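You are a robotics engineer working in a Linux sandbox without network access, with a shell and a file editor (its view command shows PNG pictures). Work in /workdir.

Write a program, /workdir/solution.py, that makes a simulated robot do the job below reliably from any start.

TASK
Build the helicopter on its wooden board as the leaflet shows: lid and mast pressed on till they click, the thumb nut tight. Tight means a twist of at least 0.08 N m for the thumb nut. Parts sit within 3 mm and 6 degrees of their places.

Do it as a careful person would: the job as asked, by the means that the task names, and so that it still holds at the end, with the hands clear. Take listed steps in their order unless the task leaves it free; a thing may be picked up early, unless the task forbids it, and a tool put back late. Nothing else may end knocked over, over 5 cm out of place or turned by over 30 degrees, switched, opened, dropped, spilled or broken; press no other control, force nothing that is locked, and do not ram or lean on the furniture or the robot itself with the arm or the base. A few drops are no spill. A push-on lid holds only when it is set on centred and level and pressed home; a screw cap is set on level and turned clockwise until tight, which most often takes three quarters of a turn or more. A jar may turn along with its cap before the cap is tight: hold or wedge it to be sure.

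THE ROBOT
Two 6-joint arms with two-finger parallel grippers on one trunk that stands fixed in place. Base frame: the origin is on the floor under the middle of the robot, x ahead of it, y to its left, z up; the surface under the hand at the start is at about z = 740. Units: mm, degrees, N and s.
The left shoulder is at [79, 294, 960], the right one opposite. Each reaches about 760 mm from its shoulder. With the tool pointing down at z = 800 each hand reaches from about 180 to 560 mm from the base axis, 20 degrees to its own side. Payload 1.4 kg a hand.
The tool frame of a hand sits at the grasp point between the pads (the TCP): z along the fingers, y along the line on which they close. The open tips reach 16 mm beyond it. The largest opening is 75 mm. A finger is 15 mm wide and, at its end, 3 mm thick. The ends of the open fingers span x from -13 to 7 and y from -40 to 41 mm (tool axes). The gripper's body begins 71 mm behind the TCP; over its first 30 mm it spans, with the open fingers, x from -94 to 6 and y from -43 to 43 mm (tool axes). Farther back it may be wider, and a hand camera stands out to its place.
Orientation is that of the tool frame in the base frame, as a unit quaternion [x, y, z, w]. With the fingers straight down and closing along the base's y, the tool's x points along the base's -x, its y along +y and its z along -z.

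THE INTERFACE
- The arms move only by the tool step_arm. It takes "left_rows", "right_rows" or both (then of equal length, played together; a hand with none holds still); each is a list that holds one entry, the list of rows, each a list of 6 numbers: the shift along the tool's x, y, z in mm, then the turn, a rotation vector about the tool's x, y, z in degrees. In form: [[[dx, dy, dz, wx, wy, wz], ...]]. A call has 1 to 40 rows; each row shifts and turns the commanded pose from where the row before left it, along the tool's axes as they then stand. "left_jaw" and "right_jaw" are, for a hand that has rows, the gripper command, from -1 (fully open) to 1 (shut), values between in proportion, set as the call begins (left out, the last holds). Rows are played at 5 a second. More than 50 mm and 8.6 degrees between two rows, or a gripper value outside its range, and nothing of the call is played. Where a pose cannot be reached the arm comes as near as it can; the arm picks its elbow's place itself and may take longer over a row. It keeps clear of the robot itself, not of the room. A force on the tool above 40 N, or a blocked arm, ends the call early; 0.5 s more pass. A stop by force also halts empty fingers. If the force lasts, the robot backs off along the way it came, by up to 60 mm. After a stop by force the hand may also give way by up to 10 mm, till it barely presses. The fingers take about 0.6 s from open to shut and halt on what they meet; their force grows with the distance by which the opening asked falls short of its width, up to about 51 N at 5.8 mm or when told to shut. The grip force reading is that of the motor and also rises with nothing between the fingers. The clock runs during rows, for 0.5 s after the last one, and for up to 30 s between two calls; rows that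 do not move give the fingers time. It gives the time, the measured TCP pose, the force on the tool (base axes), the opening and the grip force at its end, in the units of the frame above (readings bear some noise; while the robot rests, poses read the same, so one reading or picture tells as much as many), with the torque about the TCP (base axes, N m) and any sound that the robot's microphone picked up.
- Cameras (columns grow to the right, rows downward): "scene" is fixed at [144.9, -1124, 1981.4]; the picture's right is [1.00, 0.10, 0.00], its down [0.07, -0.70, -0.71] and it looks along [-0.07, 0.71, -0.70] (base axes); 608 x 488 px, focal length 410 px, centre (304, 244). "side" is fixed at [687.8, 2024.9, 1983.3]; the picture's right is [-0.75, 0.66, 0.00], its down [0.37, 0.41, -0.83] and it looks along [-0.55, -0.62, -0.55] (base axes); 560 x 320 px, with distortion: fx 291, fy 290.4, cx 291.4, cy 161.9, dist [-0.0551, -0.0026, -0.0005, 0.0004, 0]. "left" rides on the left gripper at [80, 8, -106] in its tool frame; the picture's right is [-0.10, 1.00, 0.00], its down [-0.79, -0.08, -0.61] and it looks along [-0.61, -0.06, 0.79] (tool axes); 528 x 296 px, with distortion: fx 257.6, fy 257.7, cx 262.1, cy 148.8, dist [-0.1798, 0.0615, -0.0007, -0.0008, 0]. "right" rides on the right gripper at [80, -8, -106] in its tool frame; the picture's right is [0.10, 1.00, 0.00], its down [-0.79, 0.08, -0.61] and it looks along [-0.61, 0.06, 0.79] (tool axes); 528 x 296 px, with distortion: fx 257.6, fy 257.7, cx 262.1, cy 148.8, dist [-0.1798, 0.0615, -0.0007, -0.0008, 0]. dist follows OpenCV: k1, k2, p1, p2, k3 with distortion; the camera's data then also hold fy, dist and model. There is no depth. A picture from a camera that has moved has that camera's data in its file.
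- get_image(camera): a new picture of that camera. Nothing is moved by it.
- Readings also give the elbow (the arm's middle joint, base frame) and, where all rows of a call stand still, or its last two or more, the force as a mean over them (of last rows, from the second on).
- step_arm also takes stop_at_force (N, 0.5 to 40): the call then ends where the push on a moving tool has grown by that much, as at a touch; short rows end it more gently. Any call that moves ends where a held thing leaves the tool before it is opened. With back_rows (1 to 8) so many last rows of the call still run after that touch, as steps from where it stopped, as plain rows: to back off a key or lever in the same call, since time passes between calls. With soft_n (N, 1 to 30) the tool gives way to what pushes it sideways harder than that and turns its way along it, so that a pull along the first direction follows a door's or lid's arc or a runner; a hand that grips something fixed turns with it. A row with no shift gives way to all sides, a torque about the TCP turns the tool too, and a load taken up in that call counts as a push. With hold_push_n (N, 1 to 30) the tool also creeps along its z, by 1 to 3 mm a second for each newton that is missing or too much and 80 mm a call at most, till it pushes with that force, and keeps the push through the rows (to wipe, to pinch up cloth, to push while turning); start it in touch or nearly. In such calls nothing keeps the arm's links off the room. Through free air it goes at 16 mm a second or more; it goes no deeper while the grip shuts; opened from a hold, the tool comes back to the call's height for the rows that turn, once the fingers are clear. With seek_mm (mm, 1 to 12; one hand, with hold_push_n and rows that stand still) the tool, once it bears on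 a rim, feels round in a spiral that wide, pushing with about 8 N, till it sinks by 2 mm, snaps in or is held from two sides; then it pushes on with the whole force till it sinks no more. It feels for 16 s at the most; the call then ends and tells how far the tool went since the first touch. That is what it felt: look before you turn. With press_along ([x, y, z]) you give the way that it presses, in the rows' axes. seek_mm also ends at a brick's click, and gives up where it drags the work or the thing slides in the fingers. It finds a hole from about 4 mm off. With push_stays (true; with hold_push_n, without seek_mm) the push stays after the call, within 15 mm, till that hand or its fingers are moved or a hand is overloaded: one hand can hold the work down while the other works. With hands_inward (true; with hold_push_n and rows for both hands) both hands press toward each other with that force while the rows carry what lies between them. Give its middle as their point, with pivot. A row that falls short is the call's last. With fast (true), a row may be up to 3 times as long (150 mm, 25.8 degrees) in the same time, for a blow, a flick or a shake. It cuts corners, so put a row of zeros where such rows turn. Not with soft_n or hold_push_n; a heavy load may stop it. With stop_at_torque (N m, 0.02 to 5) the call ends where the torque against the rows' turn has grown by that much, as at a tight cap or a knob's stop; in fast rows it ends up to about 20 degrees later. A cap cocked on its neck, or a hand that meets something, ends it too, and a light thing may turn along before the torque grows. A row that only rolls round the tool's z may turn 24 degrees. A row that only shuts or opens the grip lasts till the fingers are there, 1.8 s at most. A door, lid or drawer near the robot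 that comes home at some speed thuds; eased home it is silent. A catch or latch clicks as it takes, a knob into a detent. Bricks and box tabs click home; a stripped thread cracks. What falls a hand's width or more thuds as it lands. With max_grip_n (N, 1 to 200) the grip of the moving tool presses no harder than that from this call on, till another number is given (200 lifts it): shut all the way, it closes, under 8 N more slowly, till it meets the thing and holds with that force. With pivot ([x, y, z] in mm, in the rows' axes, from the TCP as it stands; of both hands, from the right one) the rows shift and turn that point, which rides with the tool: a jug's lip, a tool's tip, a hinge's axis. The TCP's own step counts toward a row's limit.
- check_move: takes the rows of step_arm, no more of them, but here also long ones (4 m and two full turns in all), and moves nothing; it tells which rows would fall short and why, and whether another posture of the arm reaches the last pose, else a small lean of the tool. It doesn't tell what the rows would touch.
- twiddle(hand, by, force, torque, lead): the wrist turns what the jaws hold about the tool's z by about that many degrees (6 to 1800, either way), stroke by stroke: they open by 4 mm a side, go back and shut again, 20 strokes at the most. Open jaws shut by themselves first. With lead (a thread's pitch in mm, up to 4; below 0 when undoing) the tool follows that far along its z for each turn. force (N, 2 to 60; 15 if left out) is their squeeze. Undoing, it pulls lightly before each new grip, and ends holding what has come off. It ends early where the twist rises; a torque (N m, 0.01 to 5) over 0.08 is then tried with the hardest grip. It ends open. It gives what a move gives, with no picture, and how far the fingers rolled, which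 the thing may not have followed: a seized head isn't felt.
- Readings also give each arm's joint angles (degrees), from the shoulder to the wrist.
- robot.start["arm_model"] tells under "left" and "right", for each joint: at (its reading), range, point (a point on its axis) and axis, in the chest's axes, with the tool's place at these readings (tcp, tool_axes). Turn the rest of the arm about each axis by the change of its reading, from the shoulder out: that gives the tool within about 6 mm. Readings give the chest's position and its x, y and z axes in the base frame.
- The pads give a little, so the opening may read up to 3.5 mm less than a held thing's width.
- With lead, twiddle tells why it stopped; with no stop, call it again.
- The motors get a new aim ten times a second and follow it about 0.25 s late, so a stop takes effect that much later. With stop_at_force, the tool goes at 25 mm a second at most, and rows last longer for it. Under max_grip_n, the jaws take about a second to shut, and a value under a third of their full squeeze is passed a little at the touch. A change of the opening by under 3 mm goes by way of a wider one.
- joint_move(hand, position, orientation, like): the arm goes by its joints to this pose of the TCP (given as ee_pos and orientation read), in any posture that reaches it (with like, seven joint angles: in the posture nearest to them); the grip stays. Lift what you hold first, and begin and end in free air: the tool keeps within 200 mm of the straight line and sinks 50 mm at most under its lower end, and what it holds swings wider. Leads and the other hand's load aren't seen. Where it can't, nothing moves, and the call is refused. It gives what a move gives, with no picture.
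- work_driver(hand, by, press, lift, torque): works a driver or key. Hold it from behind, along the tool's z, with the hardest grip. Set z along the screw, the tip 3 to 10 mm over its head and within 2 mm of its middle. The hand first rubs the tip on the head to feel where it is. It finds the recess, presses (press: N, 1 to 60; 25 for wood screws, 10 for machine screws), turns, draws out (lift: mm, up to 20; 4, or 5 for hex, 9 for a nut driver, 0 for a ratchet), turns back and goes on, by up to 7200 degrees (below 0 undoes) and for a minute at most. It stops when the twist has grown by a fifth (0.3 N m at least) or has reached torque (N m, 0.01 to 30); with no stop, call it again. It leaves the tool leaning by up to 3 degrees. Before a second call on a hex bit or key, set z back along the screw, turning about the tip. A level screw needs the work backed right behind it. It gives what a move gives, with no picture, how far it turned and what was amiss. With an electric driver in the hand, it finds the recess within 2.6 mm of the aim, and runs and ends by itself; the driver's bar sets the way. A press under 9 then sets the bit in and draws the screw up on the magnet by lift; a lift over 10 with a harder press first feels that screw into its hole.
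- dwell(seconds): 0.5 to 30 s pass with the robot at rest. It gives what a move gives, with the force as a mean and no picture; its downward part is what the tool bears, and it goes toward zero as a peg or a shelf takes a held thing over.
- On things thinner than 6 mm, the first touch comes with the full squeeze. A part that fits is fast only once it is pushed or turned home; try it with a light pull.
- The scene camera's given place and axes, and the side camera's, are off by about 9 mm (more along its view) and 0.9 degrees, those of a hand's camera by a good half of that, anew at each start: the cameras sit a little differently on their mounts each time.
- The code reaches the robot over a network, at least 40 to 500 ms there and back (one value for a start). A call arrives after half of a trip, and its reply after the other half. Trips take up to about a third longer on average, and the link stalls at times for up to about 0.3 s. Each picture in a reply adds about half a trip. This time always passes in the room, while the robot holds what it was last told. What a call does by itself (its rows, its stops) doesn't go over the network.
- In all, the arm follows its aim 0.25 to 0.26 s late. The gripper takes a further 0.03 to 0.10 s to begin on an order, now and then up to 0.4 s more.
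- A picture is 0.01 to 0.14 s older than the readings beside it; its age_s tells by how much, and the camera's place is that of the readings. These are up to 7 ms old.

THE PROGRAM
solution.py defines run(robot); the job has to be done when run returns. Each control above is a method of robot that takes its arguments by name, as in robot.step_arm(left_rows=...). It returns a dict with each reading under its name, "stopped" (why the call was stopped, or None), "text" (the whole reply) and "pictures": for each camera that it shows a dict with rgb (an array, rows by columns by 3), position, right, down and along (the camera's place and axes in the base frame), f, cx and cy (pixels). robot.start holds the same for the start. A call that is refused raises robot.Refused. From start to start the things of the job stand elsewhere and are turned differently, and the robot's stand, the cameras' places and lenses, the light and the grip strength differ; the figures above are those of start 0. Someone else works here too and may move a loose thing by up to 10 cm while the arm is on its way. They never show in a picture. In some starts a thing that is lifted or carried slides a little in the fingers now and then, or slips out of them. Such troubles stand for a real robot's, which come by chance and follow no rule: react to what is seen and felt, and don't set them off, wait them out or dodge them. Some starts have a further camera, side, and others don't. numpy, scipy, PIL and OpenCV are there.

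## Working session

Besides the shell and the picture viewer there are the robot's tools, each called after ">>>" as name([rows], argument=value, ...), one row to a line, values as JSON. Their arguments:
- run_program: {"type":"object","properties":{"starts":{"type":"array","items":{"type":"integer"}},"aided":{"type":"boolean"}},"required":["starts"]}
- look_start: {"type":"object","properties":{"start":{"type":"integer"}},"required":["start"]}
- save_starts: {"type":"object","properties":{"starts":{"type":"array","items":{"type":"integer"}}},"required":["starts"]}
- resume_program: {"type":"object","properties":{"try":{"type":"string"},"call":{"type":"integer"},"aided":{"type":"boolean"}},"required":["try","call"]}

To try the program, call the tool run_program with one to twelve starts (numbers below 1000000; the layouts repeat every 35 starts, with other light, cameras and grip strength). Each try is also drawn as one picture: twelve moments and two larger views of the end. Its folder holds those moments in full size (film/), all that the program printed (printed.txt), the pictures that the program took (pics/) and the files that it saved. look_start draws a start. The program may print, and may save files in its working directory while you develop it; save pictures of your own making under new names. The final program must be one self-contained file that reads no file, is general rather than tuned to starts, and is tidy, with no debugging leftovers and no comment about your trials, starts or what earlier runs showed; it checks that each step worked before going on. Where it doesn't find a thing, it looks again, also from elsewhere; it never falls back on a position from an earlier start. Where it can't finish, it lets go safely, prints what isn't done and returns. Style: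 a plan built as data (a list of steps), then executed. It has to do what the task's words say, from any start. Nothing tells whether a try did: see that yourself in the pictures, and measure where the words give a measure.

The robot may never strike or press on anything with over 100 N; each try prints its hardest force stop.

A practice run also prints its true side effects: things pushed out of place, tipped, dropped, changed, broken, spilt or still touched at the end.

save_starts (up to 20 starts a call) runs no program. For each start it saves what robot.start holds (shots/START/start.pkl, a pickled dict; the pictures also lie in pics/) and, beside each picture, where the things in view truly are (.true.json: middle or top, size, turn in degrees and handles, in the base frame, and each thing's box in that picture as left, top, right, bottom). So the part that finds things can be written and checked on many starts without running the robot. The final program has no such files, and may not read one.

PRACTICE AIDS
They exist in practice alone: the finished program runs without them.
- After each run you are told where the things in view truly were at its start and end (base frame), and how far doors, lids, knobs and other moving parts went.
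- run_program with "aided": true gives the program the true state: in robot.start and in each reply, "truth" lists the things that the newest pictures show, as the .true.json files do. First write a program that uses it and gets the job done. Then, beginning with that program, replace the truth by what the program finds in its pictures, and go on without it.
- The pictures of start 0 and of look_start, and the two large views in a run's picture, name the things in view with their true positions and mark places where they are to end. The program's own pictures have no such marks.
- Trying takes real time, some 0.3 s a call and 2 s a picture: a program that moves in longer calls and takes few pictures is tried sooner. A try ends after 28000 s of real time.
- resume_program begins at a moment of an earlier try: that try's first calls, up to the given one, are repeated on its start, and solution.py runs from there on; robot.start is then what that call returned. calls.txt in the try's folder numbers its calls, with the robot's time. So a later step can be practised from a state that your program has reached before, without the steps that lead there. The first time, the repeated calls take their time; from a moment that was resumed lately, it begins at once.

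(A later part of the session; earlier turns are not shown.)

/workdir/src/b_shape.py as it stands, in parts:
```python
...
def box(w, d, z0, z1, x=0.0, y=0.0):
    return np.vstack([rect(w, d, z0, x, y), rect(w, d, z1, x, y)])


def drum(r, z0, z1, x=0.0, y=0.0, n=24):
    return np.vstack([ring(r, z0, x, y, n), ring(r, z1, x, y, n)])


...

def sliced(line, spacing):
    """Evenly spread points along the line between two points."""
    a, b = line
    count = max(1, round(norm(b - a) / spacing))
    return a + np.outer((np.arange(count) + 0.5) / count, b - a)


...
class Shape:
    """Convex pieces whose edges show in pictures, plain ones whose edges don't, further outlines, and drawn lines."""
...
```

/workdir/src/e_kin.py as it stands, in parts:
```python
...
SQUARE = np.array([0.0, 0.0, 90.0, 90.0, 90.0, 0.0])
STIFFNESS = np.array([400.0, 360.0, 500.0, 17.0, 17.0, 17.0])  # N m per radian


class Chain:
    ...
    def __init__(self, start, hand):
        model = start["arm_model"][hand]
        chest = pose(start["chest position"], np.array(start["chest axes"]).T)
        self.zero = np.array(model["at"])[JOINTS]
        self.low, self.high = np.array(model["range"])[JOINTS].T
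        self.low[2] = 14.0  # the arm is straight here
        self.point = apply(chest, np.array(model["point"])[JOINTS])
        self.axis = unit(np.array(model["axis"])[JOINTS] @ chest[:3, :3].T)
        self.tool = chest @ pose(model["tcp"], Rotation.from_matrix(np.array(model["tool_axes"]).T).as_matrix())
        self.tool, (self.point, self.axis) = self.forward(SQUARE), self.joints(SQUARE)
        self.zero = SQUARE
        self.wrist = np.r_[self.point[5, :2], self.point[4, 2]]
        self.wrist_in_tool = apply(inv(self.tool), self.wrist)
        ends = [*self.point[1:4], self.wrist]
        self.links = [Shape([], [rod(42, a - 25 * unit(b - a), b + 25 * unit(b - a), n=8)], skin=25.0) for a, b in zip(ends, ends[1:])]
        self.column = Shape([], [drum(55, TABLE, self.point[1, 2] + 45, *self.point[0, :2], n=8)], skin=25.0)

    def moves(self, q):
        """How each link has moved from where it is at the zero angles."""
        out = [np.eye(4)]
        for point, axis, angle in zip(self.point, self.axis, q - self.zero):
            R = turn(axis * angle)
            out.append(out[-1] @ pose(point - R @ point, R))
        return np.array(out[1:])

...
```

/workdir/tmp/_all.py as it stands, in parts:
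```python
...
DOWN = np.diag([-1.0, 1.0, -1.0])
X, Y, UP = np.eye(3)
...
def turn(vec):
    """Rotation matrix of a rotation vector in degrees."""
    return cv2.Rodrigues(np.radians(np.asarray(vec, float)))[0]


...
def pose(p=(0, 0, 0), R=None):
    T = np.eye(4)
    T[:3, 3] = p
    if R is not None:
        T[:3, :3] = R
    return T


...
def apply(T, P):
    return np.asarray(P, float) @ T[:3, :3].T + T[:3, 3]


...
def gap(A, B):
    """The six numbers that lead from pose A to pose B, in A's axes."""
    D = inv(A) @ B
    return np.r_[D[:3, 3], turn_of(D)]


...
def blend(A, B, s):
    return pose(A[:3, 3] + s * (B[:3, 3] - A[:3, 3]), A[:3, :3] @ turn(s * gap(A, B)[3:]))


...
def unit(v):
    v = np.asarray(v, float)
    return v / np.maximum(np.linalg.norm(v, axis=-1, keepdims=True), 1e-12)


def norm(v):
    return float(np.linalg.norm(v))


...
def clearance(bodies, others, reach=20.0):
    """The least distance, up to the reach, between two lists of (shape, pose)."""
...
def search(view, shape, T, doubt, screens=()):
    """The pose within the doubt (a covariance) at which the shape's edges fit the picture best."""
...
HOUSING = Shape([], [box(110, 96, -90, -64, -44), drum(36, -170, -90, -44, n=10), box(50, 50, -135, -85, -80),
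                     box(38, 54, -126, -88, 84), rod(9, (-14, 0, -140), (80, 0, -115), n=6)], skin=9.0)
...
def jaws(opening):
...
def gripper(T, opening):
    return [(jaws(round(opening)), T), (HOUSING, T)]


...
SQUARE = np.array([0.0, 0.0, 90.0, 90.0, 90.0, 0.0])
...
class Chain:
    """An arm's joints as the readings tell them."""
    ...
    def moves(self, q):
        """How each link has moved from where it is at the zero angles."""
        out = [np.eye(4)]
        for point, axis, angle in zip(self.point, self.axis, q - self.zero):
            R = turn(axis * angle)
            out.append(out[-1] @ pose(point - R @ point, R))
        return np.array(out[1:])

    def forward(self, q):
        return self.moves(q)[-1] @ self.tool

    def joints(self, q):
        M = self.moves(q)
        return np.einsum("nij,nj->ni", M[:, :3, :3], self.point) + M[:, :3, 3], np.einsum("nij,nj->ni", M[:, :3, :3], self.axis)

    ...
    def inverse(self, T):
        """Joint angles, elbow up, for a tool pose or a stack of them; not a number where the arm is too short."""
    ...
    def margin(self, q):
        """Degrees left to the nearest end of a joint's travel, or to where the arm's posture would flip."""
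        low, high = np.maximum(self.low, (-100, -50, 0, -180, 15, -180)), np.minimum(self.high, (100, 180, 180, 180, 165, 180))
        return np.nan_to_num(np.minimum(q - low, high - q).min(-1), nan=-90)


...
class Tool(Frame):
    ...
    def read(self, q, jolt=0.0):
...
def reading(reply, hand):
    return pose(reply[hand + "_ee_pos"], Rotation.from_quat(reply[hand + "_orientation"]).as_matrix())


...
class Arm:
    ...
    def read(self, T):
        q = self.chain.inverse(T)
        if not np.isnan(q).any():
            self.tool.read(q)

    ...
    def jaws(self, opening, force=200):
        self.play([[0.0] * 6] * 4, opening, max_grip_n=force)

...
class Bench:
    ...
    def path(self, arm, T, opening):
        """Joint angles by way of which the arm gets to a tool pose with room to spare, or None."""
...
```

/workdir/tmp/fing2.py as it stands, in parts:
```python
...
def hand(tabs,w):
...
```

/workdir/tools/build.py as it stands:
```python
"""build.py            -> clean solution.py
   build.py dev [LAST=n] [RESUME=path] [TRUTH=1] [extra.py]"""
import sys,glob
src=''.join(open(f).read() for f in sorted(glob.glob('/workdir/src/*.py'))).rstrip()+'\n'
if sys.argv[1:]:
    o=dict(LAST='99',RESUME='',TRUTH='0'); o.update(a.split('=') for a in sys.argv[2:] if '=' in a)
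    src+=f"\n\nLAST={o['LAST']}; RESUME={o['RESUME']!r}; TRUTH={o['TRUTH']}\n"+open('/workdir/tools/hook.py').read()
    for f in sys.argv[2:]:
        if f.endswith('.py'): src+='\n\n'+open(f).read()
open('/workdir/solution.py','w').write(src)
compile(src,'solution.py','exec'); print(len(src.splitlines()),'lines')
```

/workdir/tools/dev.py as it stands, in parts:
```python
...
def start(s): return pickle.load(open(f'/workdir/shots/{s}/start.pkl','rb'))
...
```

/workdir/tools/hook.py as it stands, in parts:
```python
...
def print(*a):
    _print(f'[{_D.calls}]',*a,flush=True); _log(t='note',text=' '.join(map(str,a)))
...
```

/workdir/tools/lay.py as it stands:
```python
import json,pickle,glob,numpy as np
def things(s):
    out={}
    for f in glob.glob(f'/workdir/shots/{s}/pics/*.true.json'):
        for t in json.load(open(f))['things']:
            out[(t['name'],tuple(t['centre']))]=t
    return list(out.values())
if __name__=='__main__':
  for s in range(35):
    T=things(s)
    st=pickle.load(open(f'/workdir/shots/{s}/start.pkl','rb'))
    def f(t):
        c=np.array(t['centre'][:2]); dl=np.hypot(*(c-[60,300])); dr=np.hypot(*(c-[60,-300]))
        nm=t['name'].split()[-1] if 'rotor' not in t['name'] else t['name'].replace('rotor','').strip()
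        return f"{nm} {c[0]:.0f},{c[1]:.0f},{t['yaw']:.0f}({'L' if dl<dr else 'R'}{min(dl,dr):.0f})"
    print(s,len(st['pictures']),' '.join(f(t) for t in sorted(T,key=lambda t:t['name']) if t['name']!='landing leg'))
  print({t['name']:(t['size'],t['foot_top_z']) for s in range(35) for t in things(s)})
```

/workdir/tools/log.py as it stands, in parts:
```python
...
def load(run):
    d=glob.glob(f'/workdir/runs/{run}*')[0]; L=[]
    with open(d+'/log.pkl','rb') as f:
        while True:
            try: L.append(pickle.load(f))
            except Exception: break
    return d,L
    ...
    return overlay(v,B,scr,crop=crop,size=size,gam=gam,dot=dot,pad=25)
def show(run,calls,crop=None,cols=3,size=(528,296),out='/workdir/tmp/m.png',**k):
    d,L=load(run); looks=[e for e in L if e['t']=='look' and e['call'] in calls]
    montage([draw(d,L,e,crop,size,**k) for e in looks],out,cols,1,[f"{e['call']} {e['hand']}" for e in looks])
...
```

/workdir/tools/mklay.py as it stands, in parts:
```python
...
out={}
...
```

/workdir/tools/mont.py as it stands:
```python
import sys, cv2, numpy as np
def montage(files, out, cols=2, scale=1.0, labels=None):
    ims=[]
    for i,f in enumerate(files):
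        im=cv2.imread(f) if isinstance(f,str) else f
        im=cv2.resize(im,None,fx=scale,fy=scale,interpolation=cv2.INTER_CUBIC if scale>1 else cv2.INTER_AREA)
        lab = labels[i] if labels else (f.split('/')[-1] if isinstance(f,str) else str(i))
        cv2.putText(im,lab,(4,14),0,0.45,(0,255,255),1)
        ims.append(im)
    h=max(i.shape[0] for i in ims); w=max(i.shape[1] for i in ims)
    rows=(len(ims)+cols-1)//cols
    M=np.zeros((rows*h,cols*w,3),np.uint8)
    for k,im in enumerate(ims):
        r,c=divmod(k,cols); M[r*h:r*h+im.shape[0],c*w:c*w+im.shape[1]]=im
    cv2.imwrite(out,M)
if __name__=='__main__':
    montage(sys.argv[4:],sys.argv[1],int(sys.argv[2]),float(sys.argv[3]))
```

View /workdir/runs/008_start29/film.png

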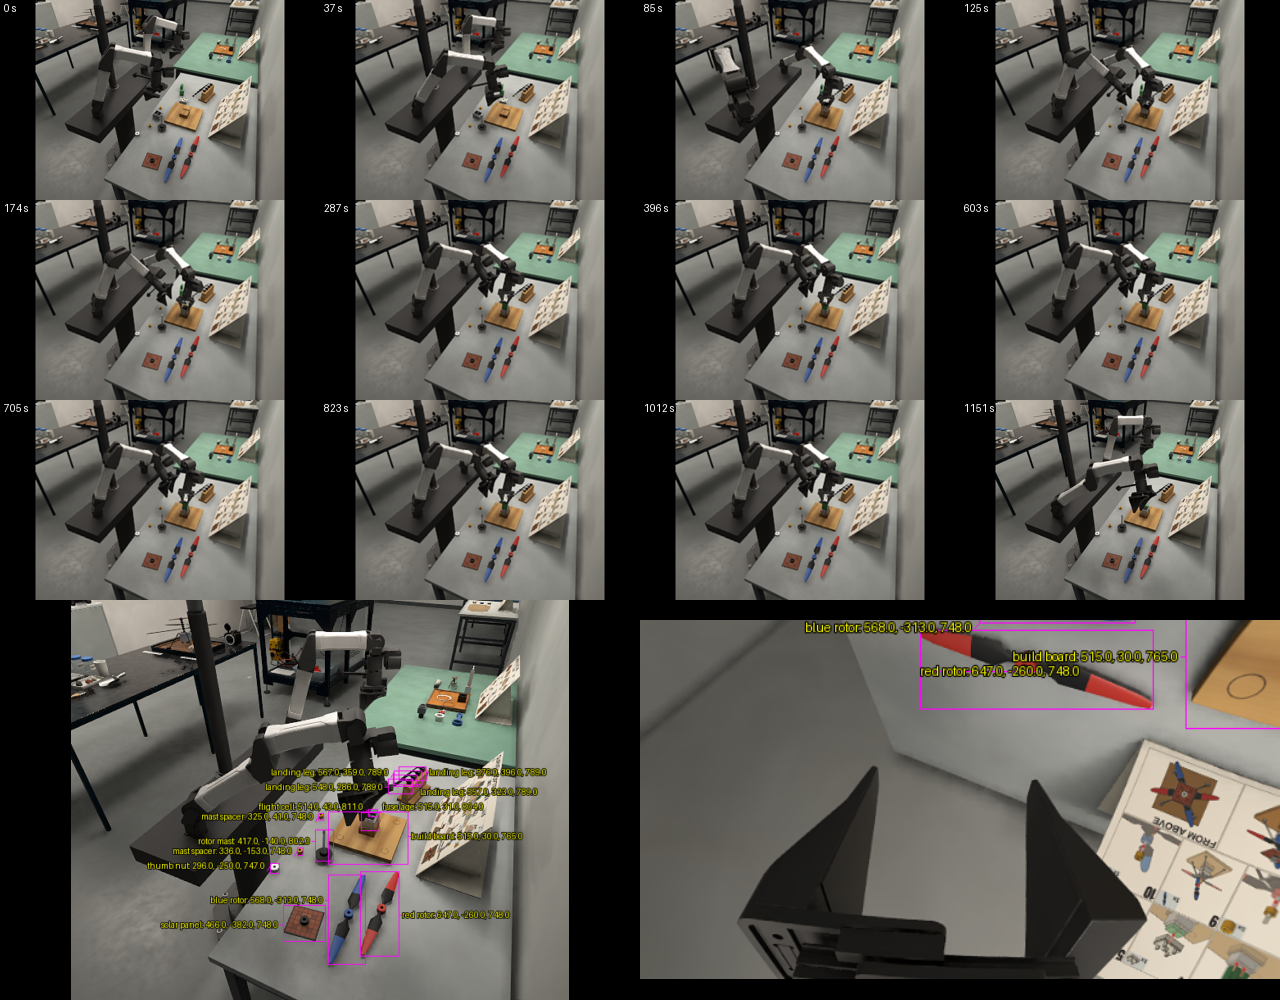

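```bash
cd /workdir; cat > tmp/exp2.py <<'E'
def run(robot):
    rng=np.random.default_rng(int(abs(robot.start['right_ee_pos'][0])*10)); H=('left','right'); out=[]
    ch={h:Chain(robot.start,h) for h in H}; S={h:reading(robot.start,h) for h in H}
    home={h:pose((250,440*s,1010),turn((0,0,35*s))@DOWN) for h,s in zip(H,(1,-1))}
    def rand(h,lo,hi,tilt):
        while True:
            p=rng.uniform(lo,hi); v=rng.normal(size=2); v=v/norm(v)*tilt*np.sqrt(rng.uniform())
            T=pose(p,turn((*v,0))@turn((0,0,rng.uniform(-170,170)))@DOWN); q=ch[h].inverse(T)
            if ch[h].margin(q)>8: return q
    def line(h,a,b,n): return [ch[h].forward(a+(b-a)*k/n) for k in range(1,n+1)]
    def rows(h,P): P=[S[h]]+P; return [[gap(a,b).tolist() for a,b in zip(P,P[1:])]]
    q0={h:ch[h].inverse(S[h]) for h in H}; qh={h:ch[h].inverse(home[h]) for h in H}
    t0=time.time()
    for trial in range(260):
        a,b=H if trial%2 else H[::-1]; s=1 if a=='left' else -1
        if trial<100:
            qa=qh[a]; qb=rand(b,(60,-250,760),(420,250,1100),75); mode='body'
        else:
            qa=rand(a,(280,-120,800),(520,120,1050),70); c=ch[a].forward(qa)[:3,3]; mode='arms'
            try:
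                for _ in range(300):
                    p=c+rng.normal(size=3)*25; v=rng.normal(size=2); v=v/norm(v)*95*np.sqrt(rng.uniform())
                    qb=ch[b].inverse(pose(p,turn((*v,0))@turn((0,0,rng.uniform(-170,170)))@DOWN))
                    if ch[b].margin(qb)>8: break
                else: continue
            except Exception: continue
        Pa=line(a,q0[a],q0[a],1)*3+line(a,q0[a],qa,7); Pb=line(b,q0[b],qh[b],3); Pb+=[Pb[-1]]*7
        Pb+=line(b,qh[b],qb,14); Pa+=[Pa[-1]]*14
        try: r=robot.check_move(**{a+'_rows':rows(a,Pa),b+'_rows':rows(b,Pb)}); text=r['text']
        except robot.Refused as e: text='REFUSED '+str(e); r={}
        out.append((mode,a,b,Pa,Pb,text,{k:v for k,v in r.items() if k not in('text','pictures')}))
    print(time.time()-t0)
    pickle.dump((robot.start['arm_model'],{k:v for k,v in robot.start.items() if k.startswith('chest')},out),open('exp.pkl','wb'))
E
python tools/build.py dev tmp/exp2.py
```

```text
1640 lines
```

>>> run_program(starts=[29])

```text
start 29: the program crashed; ended at 15 s after 260 calls; force stops 0; side effects: none; picture: runs/010_start29/film.png
truly, at the start (base frame, mm): fuselage middle [348.0, -53.0, 762.0], turned 171.0 degrees; flight cell middle [388.0, 346.0, 765.0], turned -176.0 degrees; flight cell middle [415.0, 268.0, 765.0], turned -85.0 degrees; landing leg middle [576.0, 396.0, 789.0], turned 165.0 degrees; landing leg middle [567.0, 359.0, 789.0], turned 165.0 degrees; landing leg middle [557.0, 323.0, 789.0], turned 165.0 degrees; landing leg middle [548.0, 286.0, 789.0], turned 165.0 degrees; red rotor middle [647.0, -260.0, 748.0], turned -92.0 degrees; mast spacer middle [325.0, 41.0, 748.0], turned -176.0 degrees; blue rotor middle [568.0, -313.0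, 748.0], turned -87.0 degrees; mast spacer middle [336.0, -153.0, 748.0], turned -177.0 degrees; solar panel middle [466.0, -382.0, 748.0], turned 8.0 degrees; fuselage lid middle [455.0, 192.0, 757.0], turned -175.0 degrees; rotor mast middle [417.0, -140.0, 802.0], turned -67.0 degrees; thumb nut middle [296.0, -250.0, 747.0], turned 42.0 degrees; build board middle [515.0, 30.0, 765.0], turned -90.0 degrees
truly, at the end (base frame, mm): fuselage middle [348.0, -53.0, 762.0], turned 171.0 degrees; flight cell middle [388.0, 346.0, 765.0], turned -176.0 degrees; flight cell middle [415.0, 268.0, 765.0], turned -85.0 degrees; landing leg middle [576.0, 396.0, 789.0], turned 165.0 degrees; landing leg middle [567.0, 359.0, 789.0], turned 165.0 degrees; landing leg middle [557.0, 323.0, 789.0], turned 165.0 degrees; landing leg middle [548.0, 286.0, 789.0], turned 165.0 degrees; red rotor middle [647.0, -260.0, 748.0], turned -92.0 degrees; mast spacer middle [325.0, 41.0, 748.0], turned -176.0 degrees; blue rotor middle [568.0, -313.0, 748.0], turned -87.0 degrees; mast spacer middle [336.0, -153.0, 748.0], turned -177.0 degrees; solar panel middle [466.0, -382.0, 748.0], turned 8.0 degrees; fuselage lid middle [455.0, 192.0, 757.0], turned -175.0 degrees; rotor mast middle [417.0, -140.0, 802.0], turned -67.0 degrees; thumb nut middle [296.0, -250.0, 747.0], turned 42.0 degrees; build board middle [515.0, 30.0, 765.0], turned -90.0 degrees
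[0] 99.49410796165466
Traceback (most recent call last):
  File "solution.py", line 1639, in run
    print(time.time()-t0)
    ~~~~~^^^^^^^^^^^^^^^^
  File "solution.py", line 1582, in print
    _print(f'[{_D.calls}]',*a,flush=True); _log(t='note',text=' '.join(map(str,a)))
                                           ~~~~^^^^^^^^^^^^^^^^^^^^^^^^^^^^^^^^^^^^
  File "solution.py", line 1522, in _log
    pickle.dump(dict(k,call=_D.calls,clock=_D.clock),_D.f); _D.f.flush()
    ~~~~~~~~~~~^^^^^^^^^^^^^^^^^^^^^^^^^^^^^^^^^^^^^^^^^^^
TypeError: file must have a 'write' attribute
```

```bash
cd /workdir; sed -i 's/    print(time.time()-t0)//' tmp/exp2.py; sed -i 's/range(260)/range(700)/; s/trial<100/trial<200/' tmp/exp2.py; python tools/build.py dev tmp/exp2.py
```

```text
1640 lines
```

>>> run_program(starts=[29])

```text
start 29: the program ran to its end; ended at 40 s after 700 calls; force stops 0; side effects: none; picture: runs/011_start29/film.png
truly, at the start (base frame, mm): fuselage middle [348.0, -53.0, 762.0], turned 171.0 degrees; flight cell middle [388.0, 346.0, 765.0], turned -176.0 degrees; flight cell middle [415.0, 268.0, 765.0], turned -85.0 degrees; landing leg middle [576.0, 396.0, 789.0], turned 165.0 degrees; landing leg middle [567.0, 359.0, 789.0], turned 165.0 degrees; landing leg middle [557.0, 323.0, 789.0], turned 165.0 degrees; landing leg middle [548.0, 286.0, 789.0], turned 165.0 degrees; red rotor middle [647.0, -260.0, 748.0], turned -92.0 degrees; mast spacer middle [325.0, 41.0, 748.0], turned -176.0 degrees; blue rotor middle [568.0, -313.0, 748.0], turned -87.0 degrees; mast spacer middle [336.0, -153.0, 748.0], turned -177.0 degrees; solar panel middle [466.0, -382.0, 748.0], turned 8.0 degrees; fuselage lid middle [455.0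, 192.0, 757.0], turned -175.0 degrees; rotor mast middle [417.0, -140.0, 802.0], turned -67.0 degrees; thumb nut middle [296.0, -250.0, 747.0], turned 42.0 degrees; build board middle [515.0, 30.0, 765.0], turned -90.0 degrees
truly, at the end (base frame, mm): fuselage middle [348.0, -53.0, 762.0], turned 171.0 degrees; flight cell middle [388.0, 346.0, 765.0], turned -176.0 degrees; flight cell middle [415.0, 268.0, 765.0], turned -85.0 degrees; landing leg middle [576.0, 396.0, 789.0], turned 165.0 degrees; landing leg middle [567.0, 359.0, 789.0], turned 165.0 degrees; landing leg middle [557.0, 323.0, 789.0], turned 165.0 degrees; landing leg middle [548.0, 286.0, 789.0], turned 165.0 degrees; red rotor middle [647.0, -260.0, 748.0], turned -92.0 degrees; mast spacer middle [325.0, 41.0, 748.0], turned -176.0 degrees; blue rotor middle [568.0, -313.0, 748.0], turned -87.0 degrees; mast spacer middle [336.0, -153.0, 748.0], turned -177.0 degrees; solar panel middle [466.0, -382.0, 748.0], turned 8.0 degrees; fuselage lid middle [455.0, 192.0, 757.0], turned -175.0 degrees; rotor mast middle [417.0, -140.0, 802.0], turned -67.0 degrees; thumb nut middle [296.0, -250.0, 747.0], turned 42.0 degrees; build board middle [515.0, 30.0, 765.0], turned -90.0 degrees
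```

```bash
cd /workdir; export OMP_NUM_THREADS=1 OPENBLAS_NUM_THREADS=1; python - <<'E'
import pickle,collections,re
m,c,out=pickle.load(open('runs/011_start29/exp.pkl','rb'))
for o in out[:2]+out[200:203]: print(o[0],o[1],o[5][:700]); print(list(o[6])); print()
print(collections.Counter(re.sub(r'[\d.]+','#',x) for o in out for x in re.findall(r'row \d+: ([^;]*);',o[5])[:1]))
E
```

```text
body right every row is in reach
['stopped', 'every row is in reach']

body left right hand would fall short: row 24 (row 24: the arm would meet the robot's body; short by 24.0 mm and 10.0 degrees; no clear posture reaches the last pose from here; it does with the tool turned by [-13.0, 8.0, 2.0] degrees about the base axes)
['stopped', 'right hand would fall short']

arms right left hand would fall short: row 21, 22, 23, 24 (row 21: the arm would meet the other arm; short by 27.0 mm and 5.0 degrees; no clear posture reaches the last pose from here; it does with the tool turned by [-14.0, -24.0, -11.0] degrees about the base axes)
['stopped', 'left hand would fall short']

arms left right hand would fall short: row 20, 21, 22, 23, 24 (row 20: the arm would meet the other arm; short by 6.0 mm and 1.0 degrees; another posture of the arm reaches the last pose)
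['stopped', 'right hand would fall short']

arms right every row is in reach
['stopped', 'every row is in reach']

Counter({'the arm would meet the other arm': 231, "the arm would meet the robot's body": 57})
```

```bash
cd /workdir; export OMP_NUM_THREADS=1 OPENBLAS_NUM_THREADS=1; cat > tmp/ko.py <<'E'
import sys,re; sys.path.insert(0,'tools')
from dev import *
m,c,out=pickle.load(open('runs/011_start29/exp.pkl','rb'))
st=dict(c,arm_model=m); ch={h:Chain(st,h) for h in('left','right')}
B=[];FREE=[]
for mode,a,b,Pa,Pb,text,r in out:
    if any(k.startswith(a+' hand would') for k in r): continue
    k=[k for k in r if k.startswith(b+' hand would')]
    if not k: FREE.append((a,b,Pa[-1],Pb[-1])); continue
    g=re.search(r'\(row (\d+): ([^;]*); short by ([\d.]+) mm and ([\d.]+)',str(r[k[0]])); i=int(g[1])-1
    if i<11: continue
    L=gap(Pb[i-1],Pb[i]); s=1-(float(g[3])/norm(L[:3]) if norm(L[:3])>2.5*norm(L[3:]) else float(g[4])/norm(L[3:]))
    B.append(('body' if 'body' in g[2] else 'arm',a,b,Pa[i],blend(Pb[i-1],Pb[i],s),s,norm(L[:3]))); FREE.append((a,b,Pa[i],Pb[i-1]))
def parts(h,T):
    q=ch[h].inverse(T); M=ch[h].moves(q)
    return gripper(T,75)+list(zip(ch[h].links,M[1:4]))
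if __name__=='__main__':
    print(len(B),len(FREE),np.histogram([b[5] for b in B],np.arange(-.1,1.1,.1))[0])
    N=['jaws','hous','upper','fore','wrist']; R=collections.defaultdict(list)
    for kind,a,b,Ta,Tb,s,L in B:
        if kind=='arm':
            A,C=parts(a,Ta),parts(b,Tb); D=np.array([[clearance([x],[y],150) for y in C] for x in A]); i,j=np.unravel_index(D.argmin(),D.shape)
            R[tuple(sorted((N[i],N[j])))].append(D.min())
    for k,v in R.items(): print(k,len(v),np.percentile(v,[0,10,50,90,100]).round())
    v=[clearance(parts(a,Ta),parts(b,Tb),150) for a,b,Ta,Tb in FREE]; print('free',np.percentile(v,[0,1,5,10,25]))
    for kind,a,b,Ta,Tb,s,L in B:
        if kind=='body':
            q=ch[b].inverse(Tb); P=ch[b].joints(q)[0]; print(b[0],q.round(),Tb[:3,3].round(),'elb',P[2].round(),'j4',P[3].round(),'cam',apply(Tb,(80,0,-106)).round(),f'{s:.2f}')
E
python tmp/ko.py | head -50
```

```text
279 691 [12 26 32 29 31 32 27 35 24 23  7  0]
('hous', 'upper') 1 [39. 39. 39. 39. 39.]
('jaws', 'jaws') 118 [-1. -1. -1. -0. 35.]
('hous', 'hous') 22 [-1. -1. -1. 23. 30.]
('hous', 'wrist') 23 [-1. -1.  0. 17. 22.]
('hous', 'jaws') 48 [-1. -1. -1. 22. 39.]
('jaws', 'wrist') 14 [-1. -1.  3. 16. 47.]
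('fore', 'fore') 1 [43. 43. 43. 43. 43.]
('wrist', 'wrist') 1 [20. 20. 20. 20. 20.]
('fore', 'wrist') 3 [-1. -0.  2.  3.  4.]
free [-1. -1. -1. -1. -1.]
r [ 41.  -8. 154.  12.  77. -93.] [ 265. -129.  825.] elb [  48. -311. 1221.] j4 [ 189. -188. 1052.] cam [ 310. -225.  906.] 0.23
l [ 71.  40. 131. -47. 123.  18.] [278. -95. 767.] elb [ 122.  119. 1161.] j4 [153.  28. 928.] cam [171. -20. 748.] 0.80
r [ 73.  56.  65.  77. 115.  -8.] [241.  34. 832.] elb [ 130.  -71. 1106.] j4 [ 200.  160. 1031.] cam [195.   1. 953.] 0.10
r [64. 63. 47. 75. 73. 28.] [196. 128. 827.] elb [ 174.  -71. 1079.] j4 [ 285.  153. 1049.] cam [166.  78. 946.] 0.46
l [ 63.  -6. 138.  17.  75.  21.] [143.   7. 884.] elb [  57.  306. 1222.] j4 [ 157.  108. 1102.] cam [ 89. 115. 939.] 0.41
r [ 69.  40.  96.  19.  89. -92.] [280. 160. 813.] elb [ 128. -124. 1163.] j4 [ 205.   76. 1030.] cam [342.  92. 908.] 0.23
r [ 62.  36. 101.  34.  73.  67.] [176.  97. 811.] elb [ 144. -144. 1172.] j4 [ 244.   41. 1033.] cam [117.  72. 928.] 0.41
r [ 61.  24. 121. -14.  61.  -0.] [206. 137. 858.] elb [ 121. -188. 1201.] j4 [ 211.  -22. 1035.] cam [193.   5. 858.] 0.20
l [ 13.   1. 136.  74.  80.  40.] [130. 226. 904.] elb [  82.  295. 1224.] j4 [ 288.  249. 1085.] cam [ 128.  194. 1032.] 0.27
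l [ 28.  10. 133.  55.  87.  98.] [209. 163. 833.] elb [ 117.  270. 1220.] j4 [ 290.  177. 1062.] cam [213.  77. 934.] 0.59
r [ 46.  18. 120.  47.  74. -16.] [ 205. -101.  836.] elb [ 130. -227. 1211.] j4 [ 274.  -77. 1069.] cam [ 195. -184.  939.] 0.72
r [-23.  46. 130.  50.  56.  17.] [ 204. -248.  791.] elb [ 253. -381. 1144.] j4 [ 326. -412.  904.] cam [ 206. -292.  916.] 0.70
l [ 57.  43. 118.  65. 126. -28.] [248. 220. 831.] elb [ 169.  132. 1153.] j4 [244.  17. 941.] cam [237. 180. 957.] 0.03
r [ 51.   9. 145. -10.  70. -81.] [273. -11. 821.] elb [  99. -251. 1220.] j4 [ 199. -128. 1025.] cam [ 326. -121.  873.] 0.44
l [ 70.  35. 112. -30.  67.  50.] [ 154. -233.  882.] elb [ 119.  139. 1176.] j4 [ 183.  -33. 1004.] cam [  94. -115.  891.] 0.34
l [ 75.  43.  70.  69.  52. -62.] [  98. -125.  888.] elb [ 111.  108. 1154.] j4 [ 175. -133. 1116.] cam [206. -59. 928.] 0.66
l [ 63.  28. 121.  -6. 122.  30.] [313. -46. 805.] elb [ 126.  170. 1192.] j4 [ 205.   13. 1011.] cam [189.  -0. 820.] 0.22
l [-32.  -2. 136.  57.  46. -19.] [242. 288. 906.] elb [  70.  306. 1224.] j4 [ 255.  421. 1096.] cam [140. 334. 977.] 0.16
r [ 17.   5. 136.  76.  66. -92.] [ 147. -245.  874.] elb [ 103. -287. 1223.] j4 [ 295. -230. 1069.] cam [ 220. -345.  923.] 0.70
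l [ 72.  66.  48.  66.  98. -10.] [ 237. -137.  788.] elb [ 141.   52. 1068.] j4 [ 219. -184. 1027.] cam [210. -61. 894.] 0.40
r [ 45. -19. 163. -13.  61.  57.] [167. -37. 894.] elb [  12. -347. 1209.] j4 [ 149. -212. 1046.] cam [  74. -118.  944.] 0.47
l [ 49.   1. 149.  -5.  75.   6.] [217.  45. 826.] elb [  75.  283. 1224.] j4 [ 189.  150. 1042.] cam [151. 153. 866.] 0.19
r [ 60.  39. 115.  69. 124. -84.] [ 281. -173.  837.] elb [ 151. -139. 1166.] j4 [232.   3. 974.] cam [ 328. -104.  941.] 0.83
r [ 55.  28. 122.  -5.  98.  71.] [298.  78. 802.] elb [ 142. -182. 1193.] j4 [ 241.  -38. 1010.] cam [182.  65. 864.] 0.17
l [-19.  -1. 145.  59.  67.  52.] [185. 241. 873.] elb [  76.  305. 1224.] j4 [ 257.  367. 1059.] cam [ 193.  226. 1005.] 0.36
l [ 55.  32. 133. -31.  71.  17.] [246. -78. 774.] elb [ 153.  169. 1183.] j4 [223.  70. 962.] cam [180.  36. 794.] 0.68
l [ 62.  14. 134.  10. 107.  25.] [239.  32. 806.] elb [  99.  227. 1216.] j4 [ 186.   67. 1041.] cam [135.  92. 863.] 0.10
r [ 73.   9. 145. -24. 103. -67.] [245.  49. 870.] elb [  78. -242. 1221.] j4 [ 124.  -86. 1027.] cam [259. -73. 923.] 0.18
l [ 44.  11. 134.  51.  96. -52.] [215. 225. 833.] elb [ 112.  250. 1219.] j4 [ 248.  121. 1050.] cam [240. 271. 955.] 0.17
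r [ 16.  10. 131.  79.  86.  81.] [ 152. -217.  890.] elb [ 125. -281. 1219.] j4 [ 318. -226. 1067.] cam [ 191. -131.  984.] 0.50
l [ 64.  53. 119. -53. 130. -28.] [376. -72. 764.] elb [ 160.   93. 1120.] j4 [201.   7. 887.] cam [285.  24. 752.] 0.82
l [ 67.  -4. 154. -33.  65.   7.] [128. -55. 899.] elb [  61.  298. 1223.] j4 [ 128.  137. 1040.] cam [113.  75. 875.] 0.61
l [ 21.  26. 123.  60.  61.  61.] [203. 121. 853.] elb [ 186.  251. 1198.] j4 [ 352.  187. 1019.] cam [225. 103. 983.] 0.12
r [ 85.  31. 104.  -8. 140.  76.] [209. 224. 917.] elb [  75. -145. 1186.] j4 [  94.   69. 1055.] cam [ 77. 217. 907.] 0.33
r [ 63.  44.  94.  78. 134.  75.] [257. -97. 834.] elb [ 151. -118. 1150.] j4 [ 245.   67. 1007.] cam [140. -42. 864.] 0.76
r [62. 52. 67. 45. 49. 54.] [176. 202. 884.] elb [ 168. -101. 1124.] j4 [ 284.  114. 1059.] cam [156. 122. 988.] 0.88
r [ 44.  28. 111.  74.  62. -28.] [ 153. -125.  874.] elb [ 164. -198. 1192.] j4 [ 310.  -55. 1043.] cam [ 199. -196.  976.] 0.49
l [ -6.  14. 143.  58.  48.  32.] [171. 183. 888.] elb [ 142.  309. 1216.] j4 [ 292.  326. 1014.] cam [ 174.  223. 1015.] 0.75
r [ 64.  24. 120.   2.  84.  93.] [203. 130. 841.] elb [ 116. -185. 1201.] j4 [ 200.  -14. 1036.] cam [116. 107. 938.] 0.35
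```

```bash
cd /workdir; export OMP_NUM_THREADS=1 OPENBLAS_NUM_THREADS=1; cat > tmp/ko2.py <<'E'
import sys; sys.path.insert(0,'tmp')
from ko import *
def segs(h,T):
    q=ch[h].inverse(T); P=ch[h].joints(q)[0]; W=apply(T,ch[h].wrist_in_tool)
    return dict(upper=(P[1],P[2]),fore=(P[2],P[3]),wrist=(P[3],W),motor=(W,apply(T,(-44,0,-90))),rail=(apply(T,(-44,-45,-80)),apply(T,(-44,45,-80))),cam=(apply(T,(0,0,-135)),apply(T,(80,0,-106))),fing=(apply(T,(-40,0,-60)),apply(T,(0,0,10))))
def sd(a,b):
    s=np.linspace(0,1,15)[:,None]; A=a[0]+s*(a[1]-a[0]); C=b[0]+s*(b[1]-b[0]); return np.linalg.norm(A[:,None]-C,axis=2).min()
print(ch['left'].wrist_in_tool, ch['left'].point)
names=list(segs('left',FREE[0][2] if FREE[0][0]=='left' else FREE[0][3]))
def mat(a,b,Ta,Tb):
    A,C=segs(a,Ta),segs(b,Tb); D=np.array([[sd(A[i],C[j]) for j in names] for i in names]); return np.minimum(D,D.T)
F=np.array([mat(*f) for f in FREE]); Bm=np.array([mat(*b[1:5]) for b in B if b[0]=='arm'])
print(names); print('free min'); print(np.nanmin(F,0).round()); print('free 1%'); print(np.nanpercentile(F,1,0).round()); print('bound min'); print(np.nanmin(Bm,0).round())
allm=np.nanmin(np.r_[F,Bm],0); ex=(Bm-allm).reshape(len(Bm),-1).min(1); print(np.percentile(ex,[10,50,75,90,100]))
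E
python tmp/ko2.py
```

```text
[ -43.98   -0.07 -166.29] [[  59.98  300.02  918.9 ]
 [  80.01  300.01  959.8 ]
 [  79.98  299.98 1223.76]
 [ 324.98  300.07 1283.78]
 [ 364.49  300.15 1209.78]
 [ 324.92  300.11 1174.47]]
['upper', 'fore', 'wrist', 'motor', 'rail', 'cam', 'fing']
free min
[[258. 126.  98.  98. 102. 118.  85.]
 [126.  86.  86.  96.  76.  76. 119.]
 [ 98.  86.  91.  92.  59.  43.  76.]
 [ 98.  96.  92.  45.  21.   9.  32.]
 [102.  76.  59.  21.   3.   9.   5.]
 [118.  76.  43.   9.   9.   1.  30.]
 [ 85. 119.  76.  32.   5.  30.   1.]]
free 1%
[[336. 185. 173. 167. 167. 193. 142.]
 [185. 103. 107. 123. 118.  99. 152.]
 [173. 107. 110. 100.  74.  63. 101.]
 [167. 123. 100.  67.  36.  30.  46.]
 [167. 118.  74.  36.  14.  14.  27.]
 [193.  99.  63.  30.  14.  20.  44.]
 [142. 152. 101.  46.  27.  44.   3.]]
bound min
[[242. 144. 133. 133. 145. 166. 181.]
 [144.  75.  81.  92.  65.  74. 106.]
 [133.  81.  85.  76.  56.  45.  74.]
 [133.  92.  76.  44.  21.  18.  35.]
 [145.  65.  56.  21.   3.  18.   5.]
 [166.  74.  45.  18.  18.  23.  37.]
 [181. 106.  74.  35.   5.  37.   2.]]
[ 6.39 26.15 38.08 50.68 80.26]
```

```bash
cd /workdir; export OMP_NUM_THREADS=1 OPENBLAS_NUM_THREADS=1; cat > tmp/ko3.py <<'E'
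import sys; sys.path.insert(0,'tmp')
from ko import *
from scipy.optimize import least_squares
# spheres on the moving bodies: (link index, centre at SQUARE pose relative to left J1 y), radius
c=ch['left']; P=c.point; T0=c.tool
def tool(p): return apply(T0,p)
S=[(1,P[1]+s*(P[2]-P[1]),'u') for s in (0.25,.5,.75)]+[(1,P[2],'e')]+[(2,P[2]+s*(P[3]-P[2])+np.array([0,0,60*(1-s)]),'f') for s in (.25,.5,.75)]+[(2,P[3],'j4'),(3,P[4]+(10,0,0),'j5'),(4,np.array([325,300,1190.]),'j6')]
S+=[(5,tool((-44,0,-140)),'m'),(5,tool((-44,0,-100)),'m')]+[(5,tool((-44+dx,dy,-75)),'r') for dx in(-25,25) for dy in (-35,35)]+[(5,tool((80,0,-106)),'c'),(5,tool((30,0,-130)),'b'),(5,tool((-80,0,-110)),'g')]+[(5,tool((-10,dy,0)),'t') for dy in(-40,40)]+[(5,tool((-30,dy,-40)),'k') for dy in(-50,50)]
G=sorted(set(s[2] for s in S)); gi=np.array([G.index(s[2]) for s in S]); hand=np.array([s[0]==5 for s in S])
def pts(h,T):
    M=ch[h].moves(ch[h].inverse(T)); d=np.array([0,0 if h=='left' else -600,0])
    return np.array([apply(M[i],p+d) for i,p,_ in S])
ok=lambda x:not np.isnan(x).any()
BA=np.array([x for x in (np.linalg.norm(pts(a,Ta)[:,None]-pts(b,Tb),axis=2) for k,a,b,Ta,Tb,*_ in B if k=='arm') if ok(x)])
FA=np.array([x for x in (np.linalg.norm(pts(a,Ta)[:,None]-pts(b,Tb),axis=2) for a,b,Ta,Tb in FREE) if ok(x)])
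ex=np.where(hand[:,None]&hand,1e3,0)
def d(D,r): R=r[gi]; return (D-R[:,None]-R+ex).reshape(len(D),-1).min(1)
f=least_squares(lambda r:np.r_[d(BA,r),np.minimum(d(FA,r),0),(r-40)*.1],np.full(len(G),40.),loss='soft_l1',f_scale=5)
print(dict(zip(G,f.x.round()))); print('bound',np.percentile(d(BA,f.x),[0,5,25,50,75,95,100]),'free',np.percentile(d(FA,f.x),[0,1,5]))
r=f.x
PB=np.array([x for x in (pts(b,Tb) for k,a,b,Ta,Tb,*_ in B if k=='body') if ok(x)]); PF=np.array([x for x in (pts(b,Tb) for a,b,Ta,Tb in FREE) if ok(x)])
def db(P,p,full=False):
    x,z0,z1,rp,xp,rc,zc,dr=p; R=r[gi]
    q=np.stack([P[...,0]-x,np.maximum(z0-P[...,2],P[...,2]-z1)],-1); beam=np.linalg.norm(np.maximum(q,0),axis=-1)+np.minimum(q.max(-1),0)
    post=np.hypot(P[...,0]-xp,P[...,1])-rp
    col=np.hypot(np.hypot(P[...,0]-60,np.abs(P[...,1])-300),np.maximum(P[...,2]-zc,0))-rc
    D=np.stack([beam,post,col],-1)-R[:,None]; D[:,:3,0]=D[:,:3,2]=999
    return D if full else D.reshape(len(P),-1).min(1)
p0=np.array([130,850,900,40,0,45,980,0.])
g=least_squares(lambda p:np.r_[db(PB,p),np.minimum(db(PF,p),0),(p-p0)*.03],p0,loss='soft_l1',f_scale=5)
print(g.x); print('bound',np.percentile(db(PB,g.x),[0,5,25,50,75,95,100]),'free',np.percentile(db(PF,g.x),[0,1,5]))
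D=db(PB,g.x,True); print(collections.Counter((S[i][2],j) for i,j in (np.unravel_index(x.argmin(),x.shape) for x in D)))
E
python tmp/ko3.py
```

```text
{'b': np.float64(11.0), 'c': np.float64(12.0), 'e': np.float64(40.0), 'f': np.float64(35.0), 'g': np.float64(13.0), 'j4': np.float64(55.0), 'j5': np.float64(44.0), 'j6': np.float64(36.0), 'k': np.float64(19.0), 'm': np.float64(37.0), 'r': np.float64(23.0), 't': np.float64(16.0), 'u': np.float64(43.0)}
bound [-24.46 -11.    -3.96   1.45   5.9   14.45  28.68] free [-17.72 -10.1   -1.78]
[167.36 791.28 857.73  21.5  -18.46  60.96 963.04   0.  ]
bound [-9.45 -8.73 -4.36  0.2   5.   13.81 15.08] free [-5.6  -0.29 12.72]
Counter({('t', np.int64(0)): 21, ('c', np.int64(0)): 9, ('r', np.int64(0)): 6, ('k', np.int64(0)): 5, ('c', np.int64(2)): 2, ('j6', np.int64(0)): 1, ('t', np.int64(2)): 1, ('j4', np.int64(0)): 1, ('m', np.int64(0)): 1, ('j5', np.int64(0)): 1})
```

```bash
cd /workdir; export OMP_NUM_THREADS=1 OPENBLAS_NUM_THREADS=1; cat > tmp/jr3.py <<'E'
import sys; sys.path.insert(0,'tools')
from log import *
st=start(29); out=pickle.load(open('runs/009_start29/exp.pkl','rb'))
sets=[]
for h,n in(('left',90),('right',112)):
    ch=Chain(st,h); sets.append((h,np.array([ch.inverse(o[4][h][0]) for o in out[:n]]),np.array([ch.inverse(o[4][h][1]) for o in out[:n]])))
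d,L=load('008_start29'); h='left'; ch=Chain(st,h); C=[e for e in L if e['t']=='call' and h+'_rows' in e['k'] and e['call']<210]
sets.append(('008',np.array([e['aims'][h] for e in C]),np.array([ch.inverse(reading(e['r'],h)) for e in C])))
ims=[];H=200;W=260
for name,aim,q in sets:
    E=q-aim; dA=np.diff(aim,axis=0)
    for j in range(6):
        im=np.full((H,W,3),255,np.uint8); R=1.2
        cv2.line(im,(W//2,0),(W//2,H),(200,200,200)); cv2.line(im,(0,H//2),(W,H//2),(200,200,200))
        for g in (-1,-.5,.5,1): cv2.line(im,(0,int(H/2-g/R*H/2)),(W,int(H/2-g/R*H/2)),(230,230,230))
        for g in (-1,-.1,.1,1): x=int(W/2+np.arcsinh(g/.05)*25); cv2.line(im,(x,0),(x,H),(230,230,230))
        for k in range(len(dA)):
            if abs(dA[k]).max()<1e-6: continue
            cv2.circle(im,(int(W/2+np.arcsinh(np.clip(dA[k,j],-4,4)/.05)*25),int(H/2-np.clip(E[k+1,j],-R,R)/R*H/2)),2,(0,0,255) if E[k,j]>np.median(E[:,j]) else (255,0,0),-1)
        cv2.putText(im,f'{name} J{j+1}',(5,20),0,.5,(0,0,0)); ims.append(im)
montage(ims,'tmp/m.png',6)
E
python tmp/jr3.py
```

```text
(no output)
```

View /workdir/tmp/m.png

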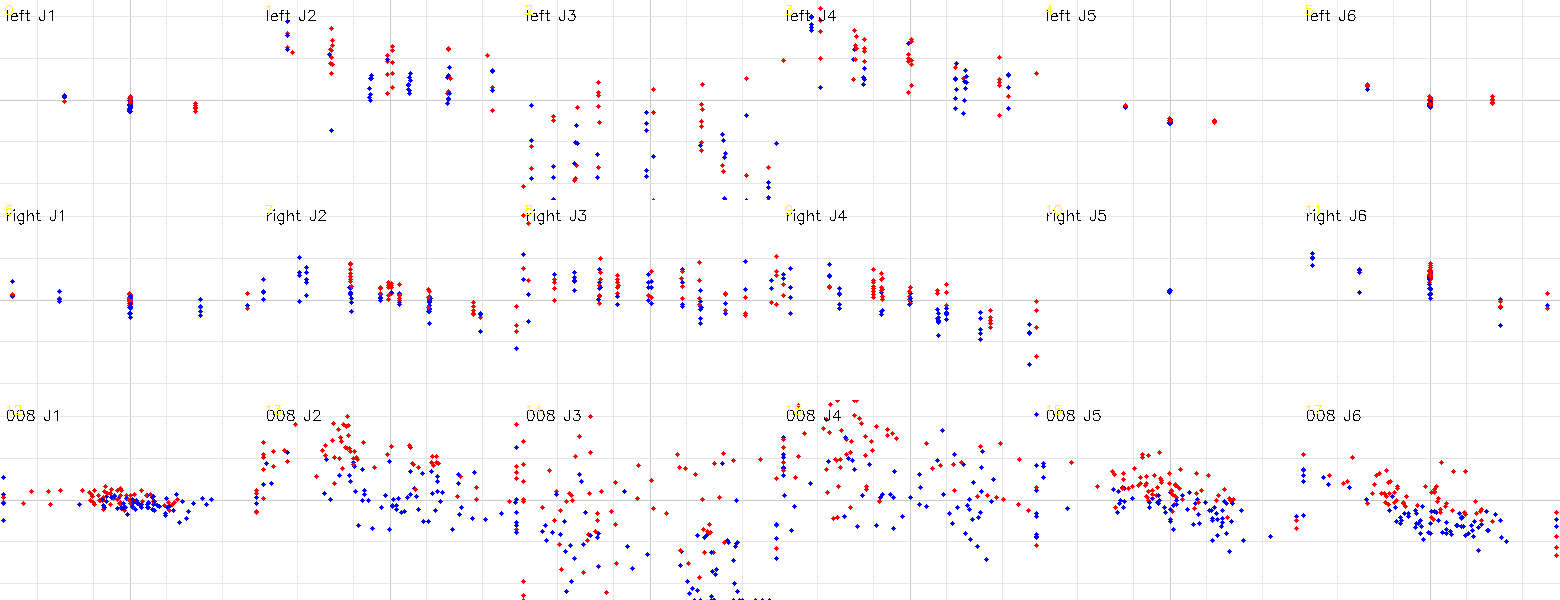

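```bash
cd /workdir; export OMP_NUM_THREADS=1 OPENBLAS_NUM_THREADS=1; python - <<'E'
import re
s=open('src/e_kin.py').read()
old=s[s.index("        ends = [*self.point[1:4], self.wrist]"):s.index("    def moves(self, q):")]
new='''        shoulder, elbow, pitch, yaw = self.point[1:5]
        self.links = [Shape([], [np.vstack([ball(*b) for b in balls])], skin=25.0) for balls in (
            ((48, shoulder), (50, elbow)),
            ((50, elbow), (46, elbow + (60, 0, 45)), (60, pitch)),
            ((60, pitch), (56, yaw + 10 * X), (50, self.wrist - 8 * UP)))]

'''
s=s.replace(old,new)
s=s.replace('''# N m per radian
''','''# N m per radian
TRUNK = Shape([], [box(280, 900, 785, 866, 32), drum(45, 860, 1500, n=8), *(drum(64, 860, 1010, 60, y, n=10) for y in (300, -300))], skin=12.0)
''')
open('src/e_kin.py','w').write(s)
s=open('src/b_shape.py').read()
s=s.replace('''def sliced(line''','''def ball(r, middle):
    return middle + 1.06 * r * unit([d for d in itertools.product((-1, 0, 1), repeat=3) if any(d)])


def sliced(line''')
open('src/b_shape.py','w').write(s)
E
cat > tmp/ko4.py <<'E'
import sys; sys.path.insert(0,'tmp')
from ko import *
def aa(a,b,Ta,Tb):
    A,C=parts(a,Ta),parts(b,Tb); return clearance(A[2:],C,clearance(A[:2],C[2:],60))
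def bb(b,Tb):
    C=parts(b,Tb); return clearance(C[:2]+C[3:],[(TRUNK,np.eye(4))],clearance(C[:2],C[2:3],60))
p=[0,5,25,50,75,90,95,100]
print('arm',np.percentile([aa(*x[1:5]) for x in B if x[0]=='arm'],p).round())
print('body',np.percentile([bb(x[2],x[4]) for x in B if x[0]=='body'],p).round())
print('free arm',np.mean([aa(*x)<5 for x in FREE]),'body',np.mean([bb(x[1],x[3])<5 for x in FREE]))
print([len(l.skin) for l in ch['left'].links],len(TRUNK.skin),len(HOUSING.skin),len(jaws(40).skin))
E
python tmp/ko4.py
```

```text
arm [-1. -1. -1. -1. -1. -1. -1.  7.]
body [-1. -1. -1. -1. -1. -1. -1. -1.]
free arm 0.37771345875542695 body 0.09261939218523878
[153, 173, 119] 1248 385 602
```

```bash
cd /workdir; export OMP_NUM_THREADS=1 OPENBLAS_NUM_THREADS=1; sed -i 's/((48, shoulder), (50, elbow))/((42, shoulder), (42, elbow))/; s/((50, elbow), (46, elbow + (60, 0, 45)), (60, pitch))/((42, elbow), (38, elbow + (60, 0, 45)), (52, pitch))/; s/((60, pitch), (56, yaw + 10 \* X), (50, self.wrist - 8 \* UP))/((52, pitch), (47, yaw + 10 * X), (42, self.wrist - 8 * UP))/; s/box(280, 900, 785, 866, 32)/box(260, 900, 794, 856, 32)/; s/drum(64, 860, 1010/drum(58, 850, 1000/; s/drum(45, 860/drum(45, 850/' src/e_kin.py; python tmp/ko4.py
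```

```text
arm [-1. -1. -1. -1. -1.  1.  4. 15.]
body [-1. -1. -1.  2.  3.  4.  4.  5.]
free arm 0.2503617945007236 body 0.049204052098408106
[135, 161, 117] 1212 385 602
```

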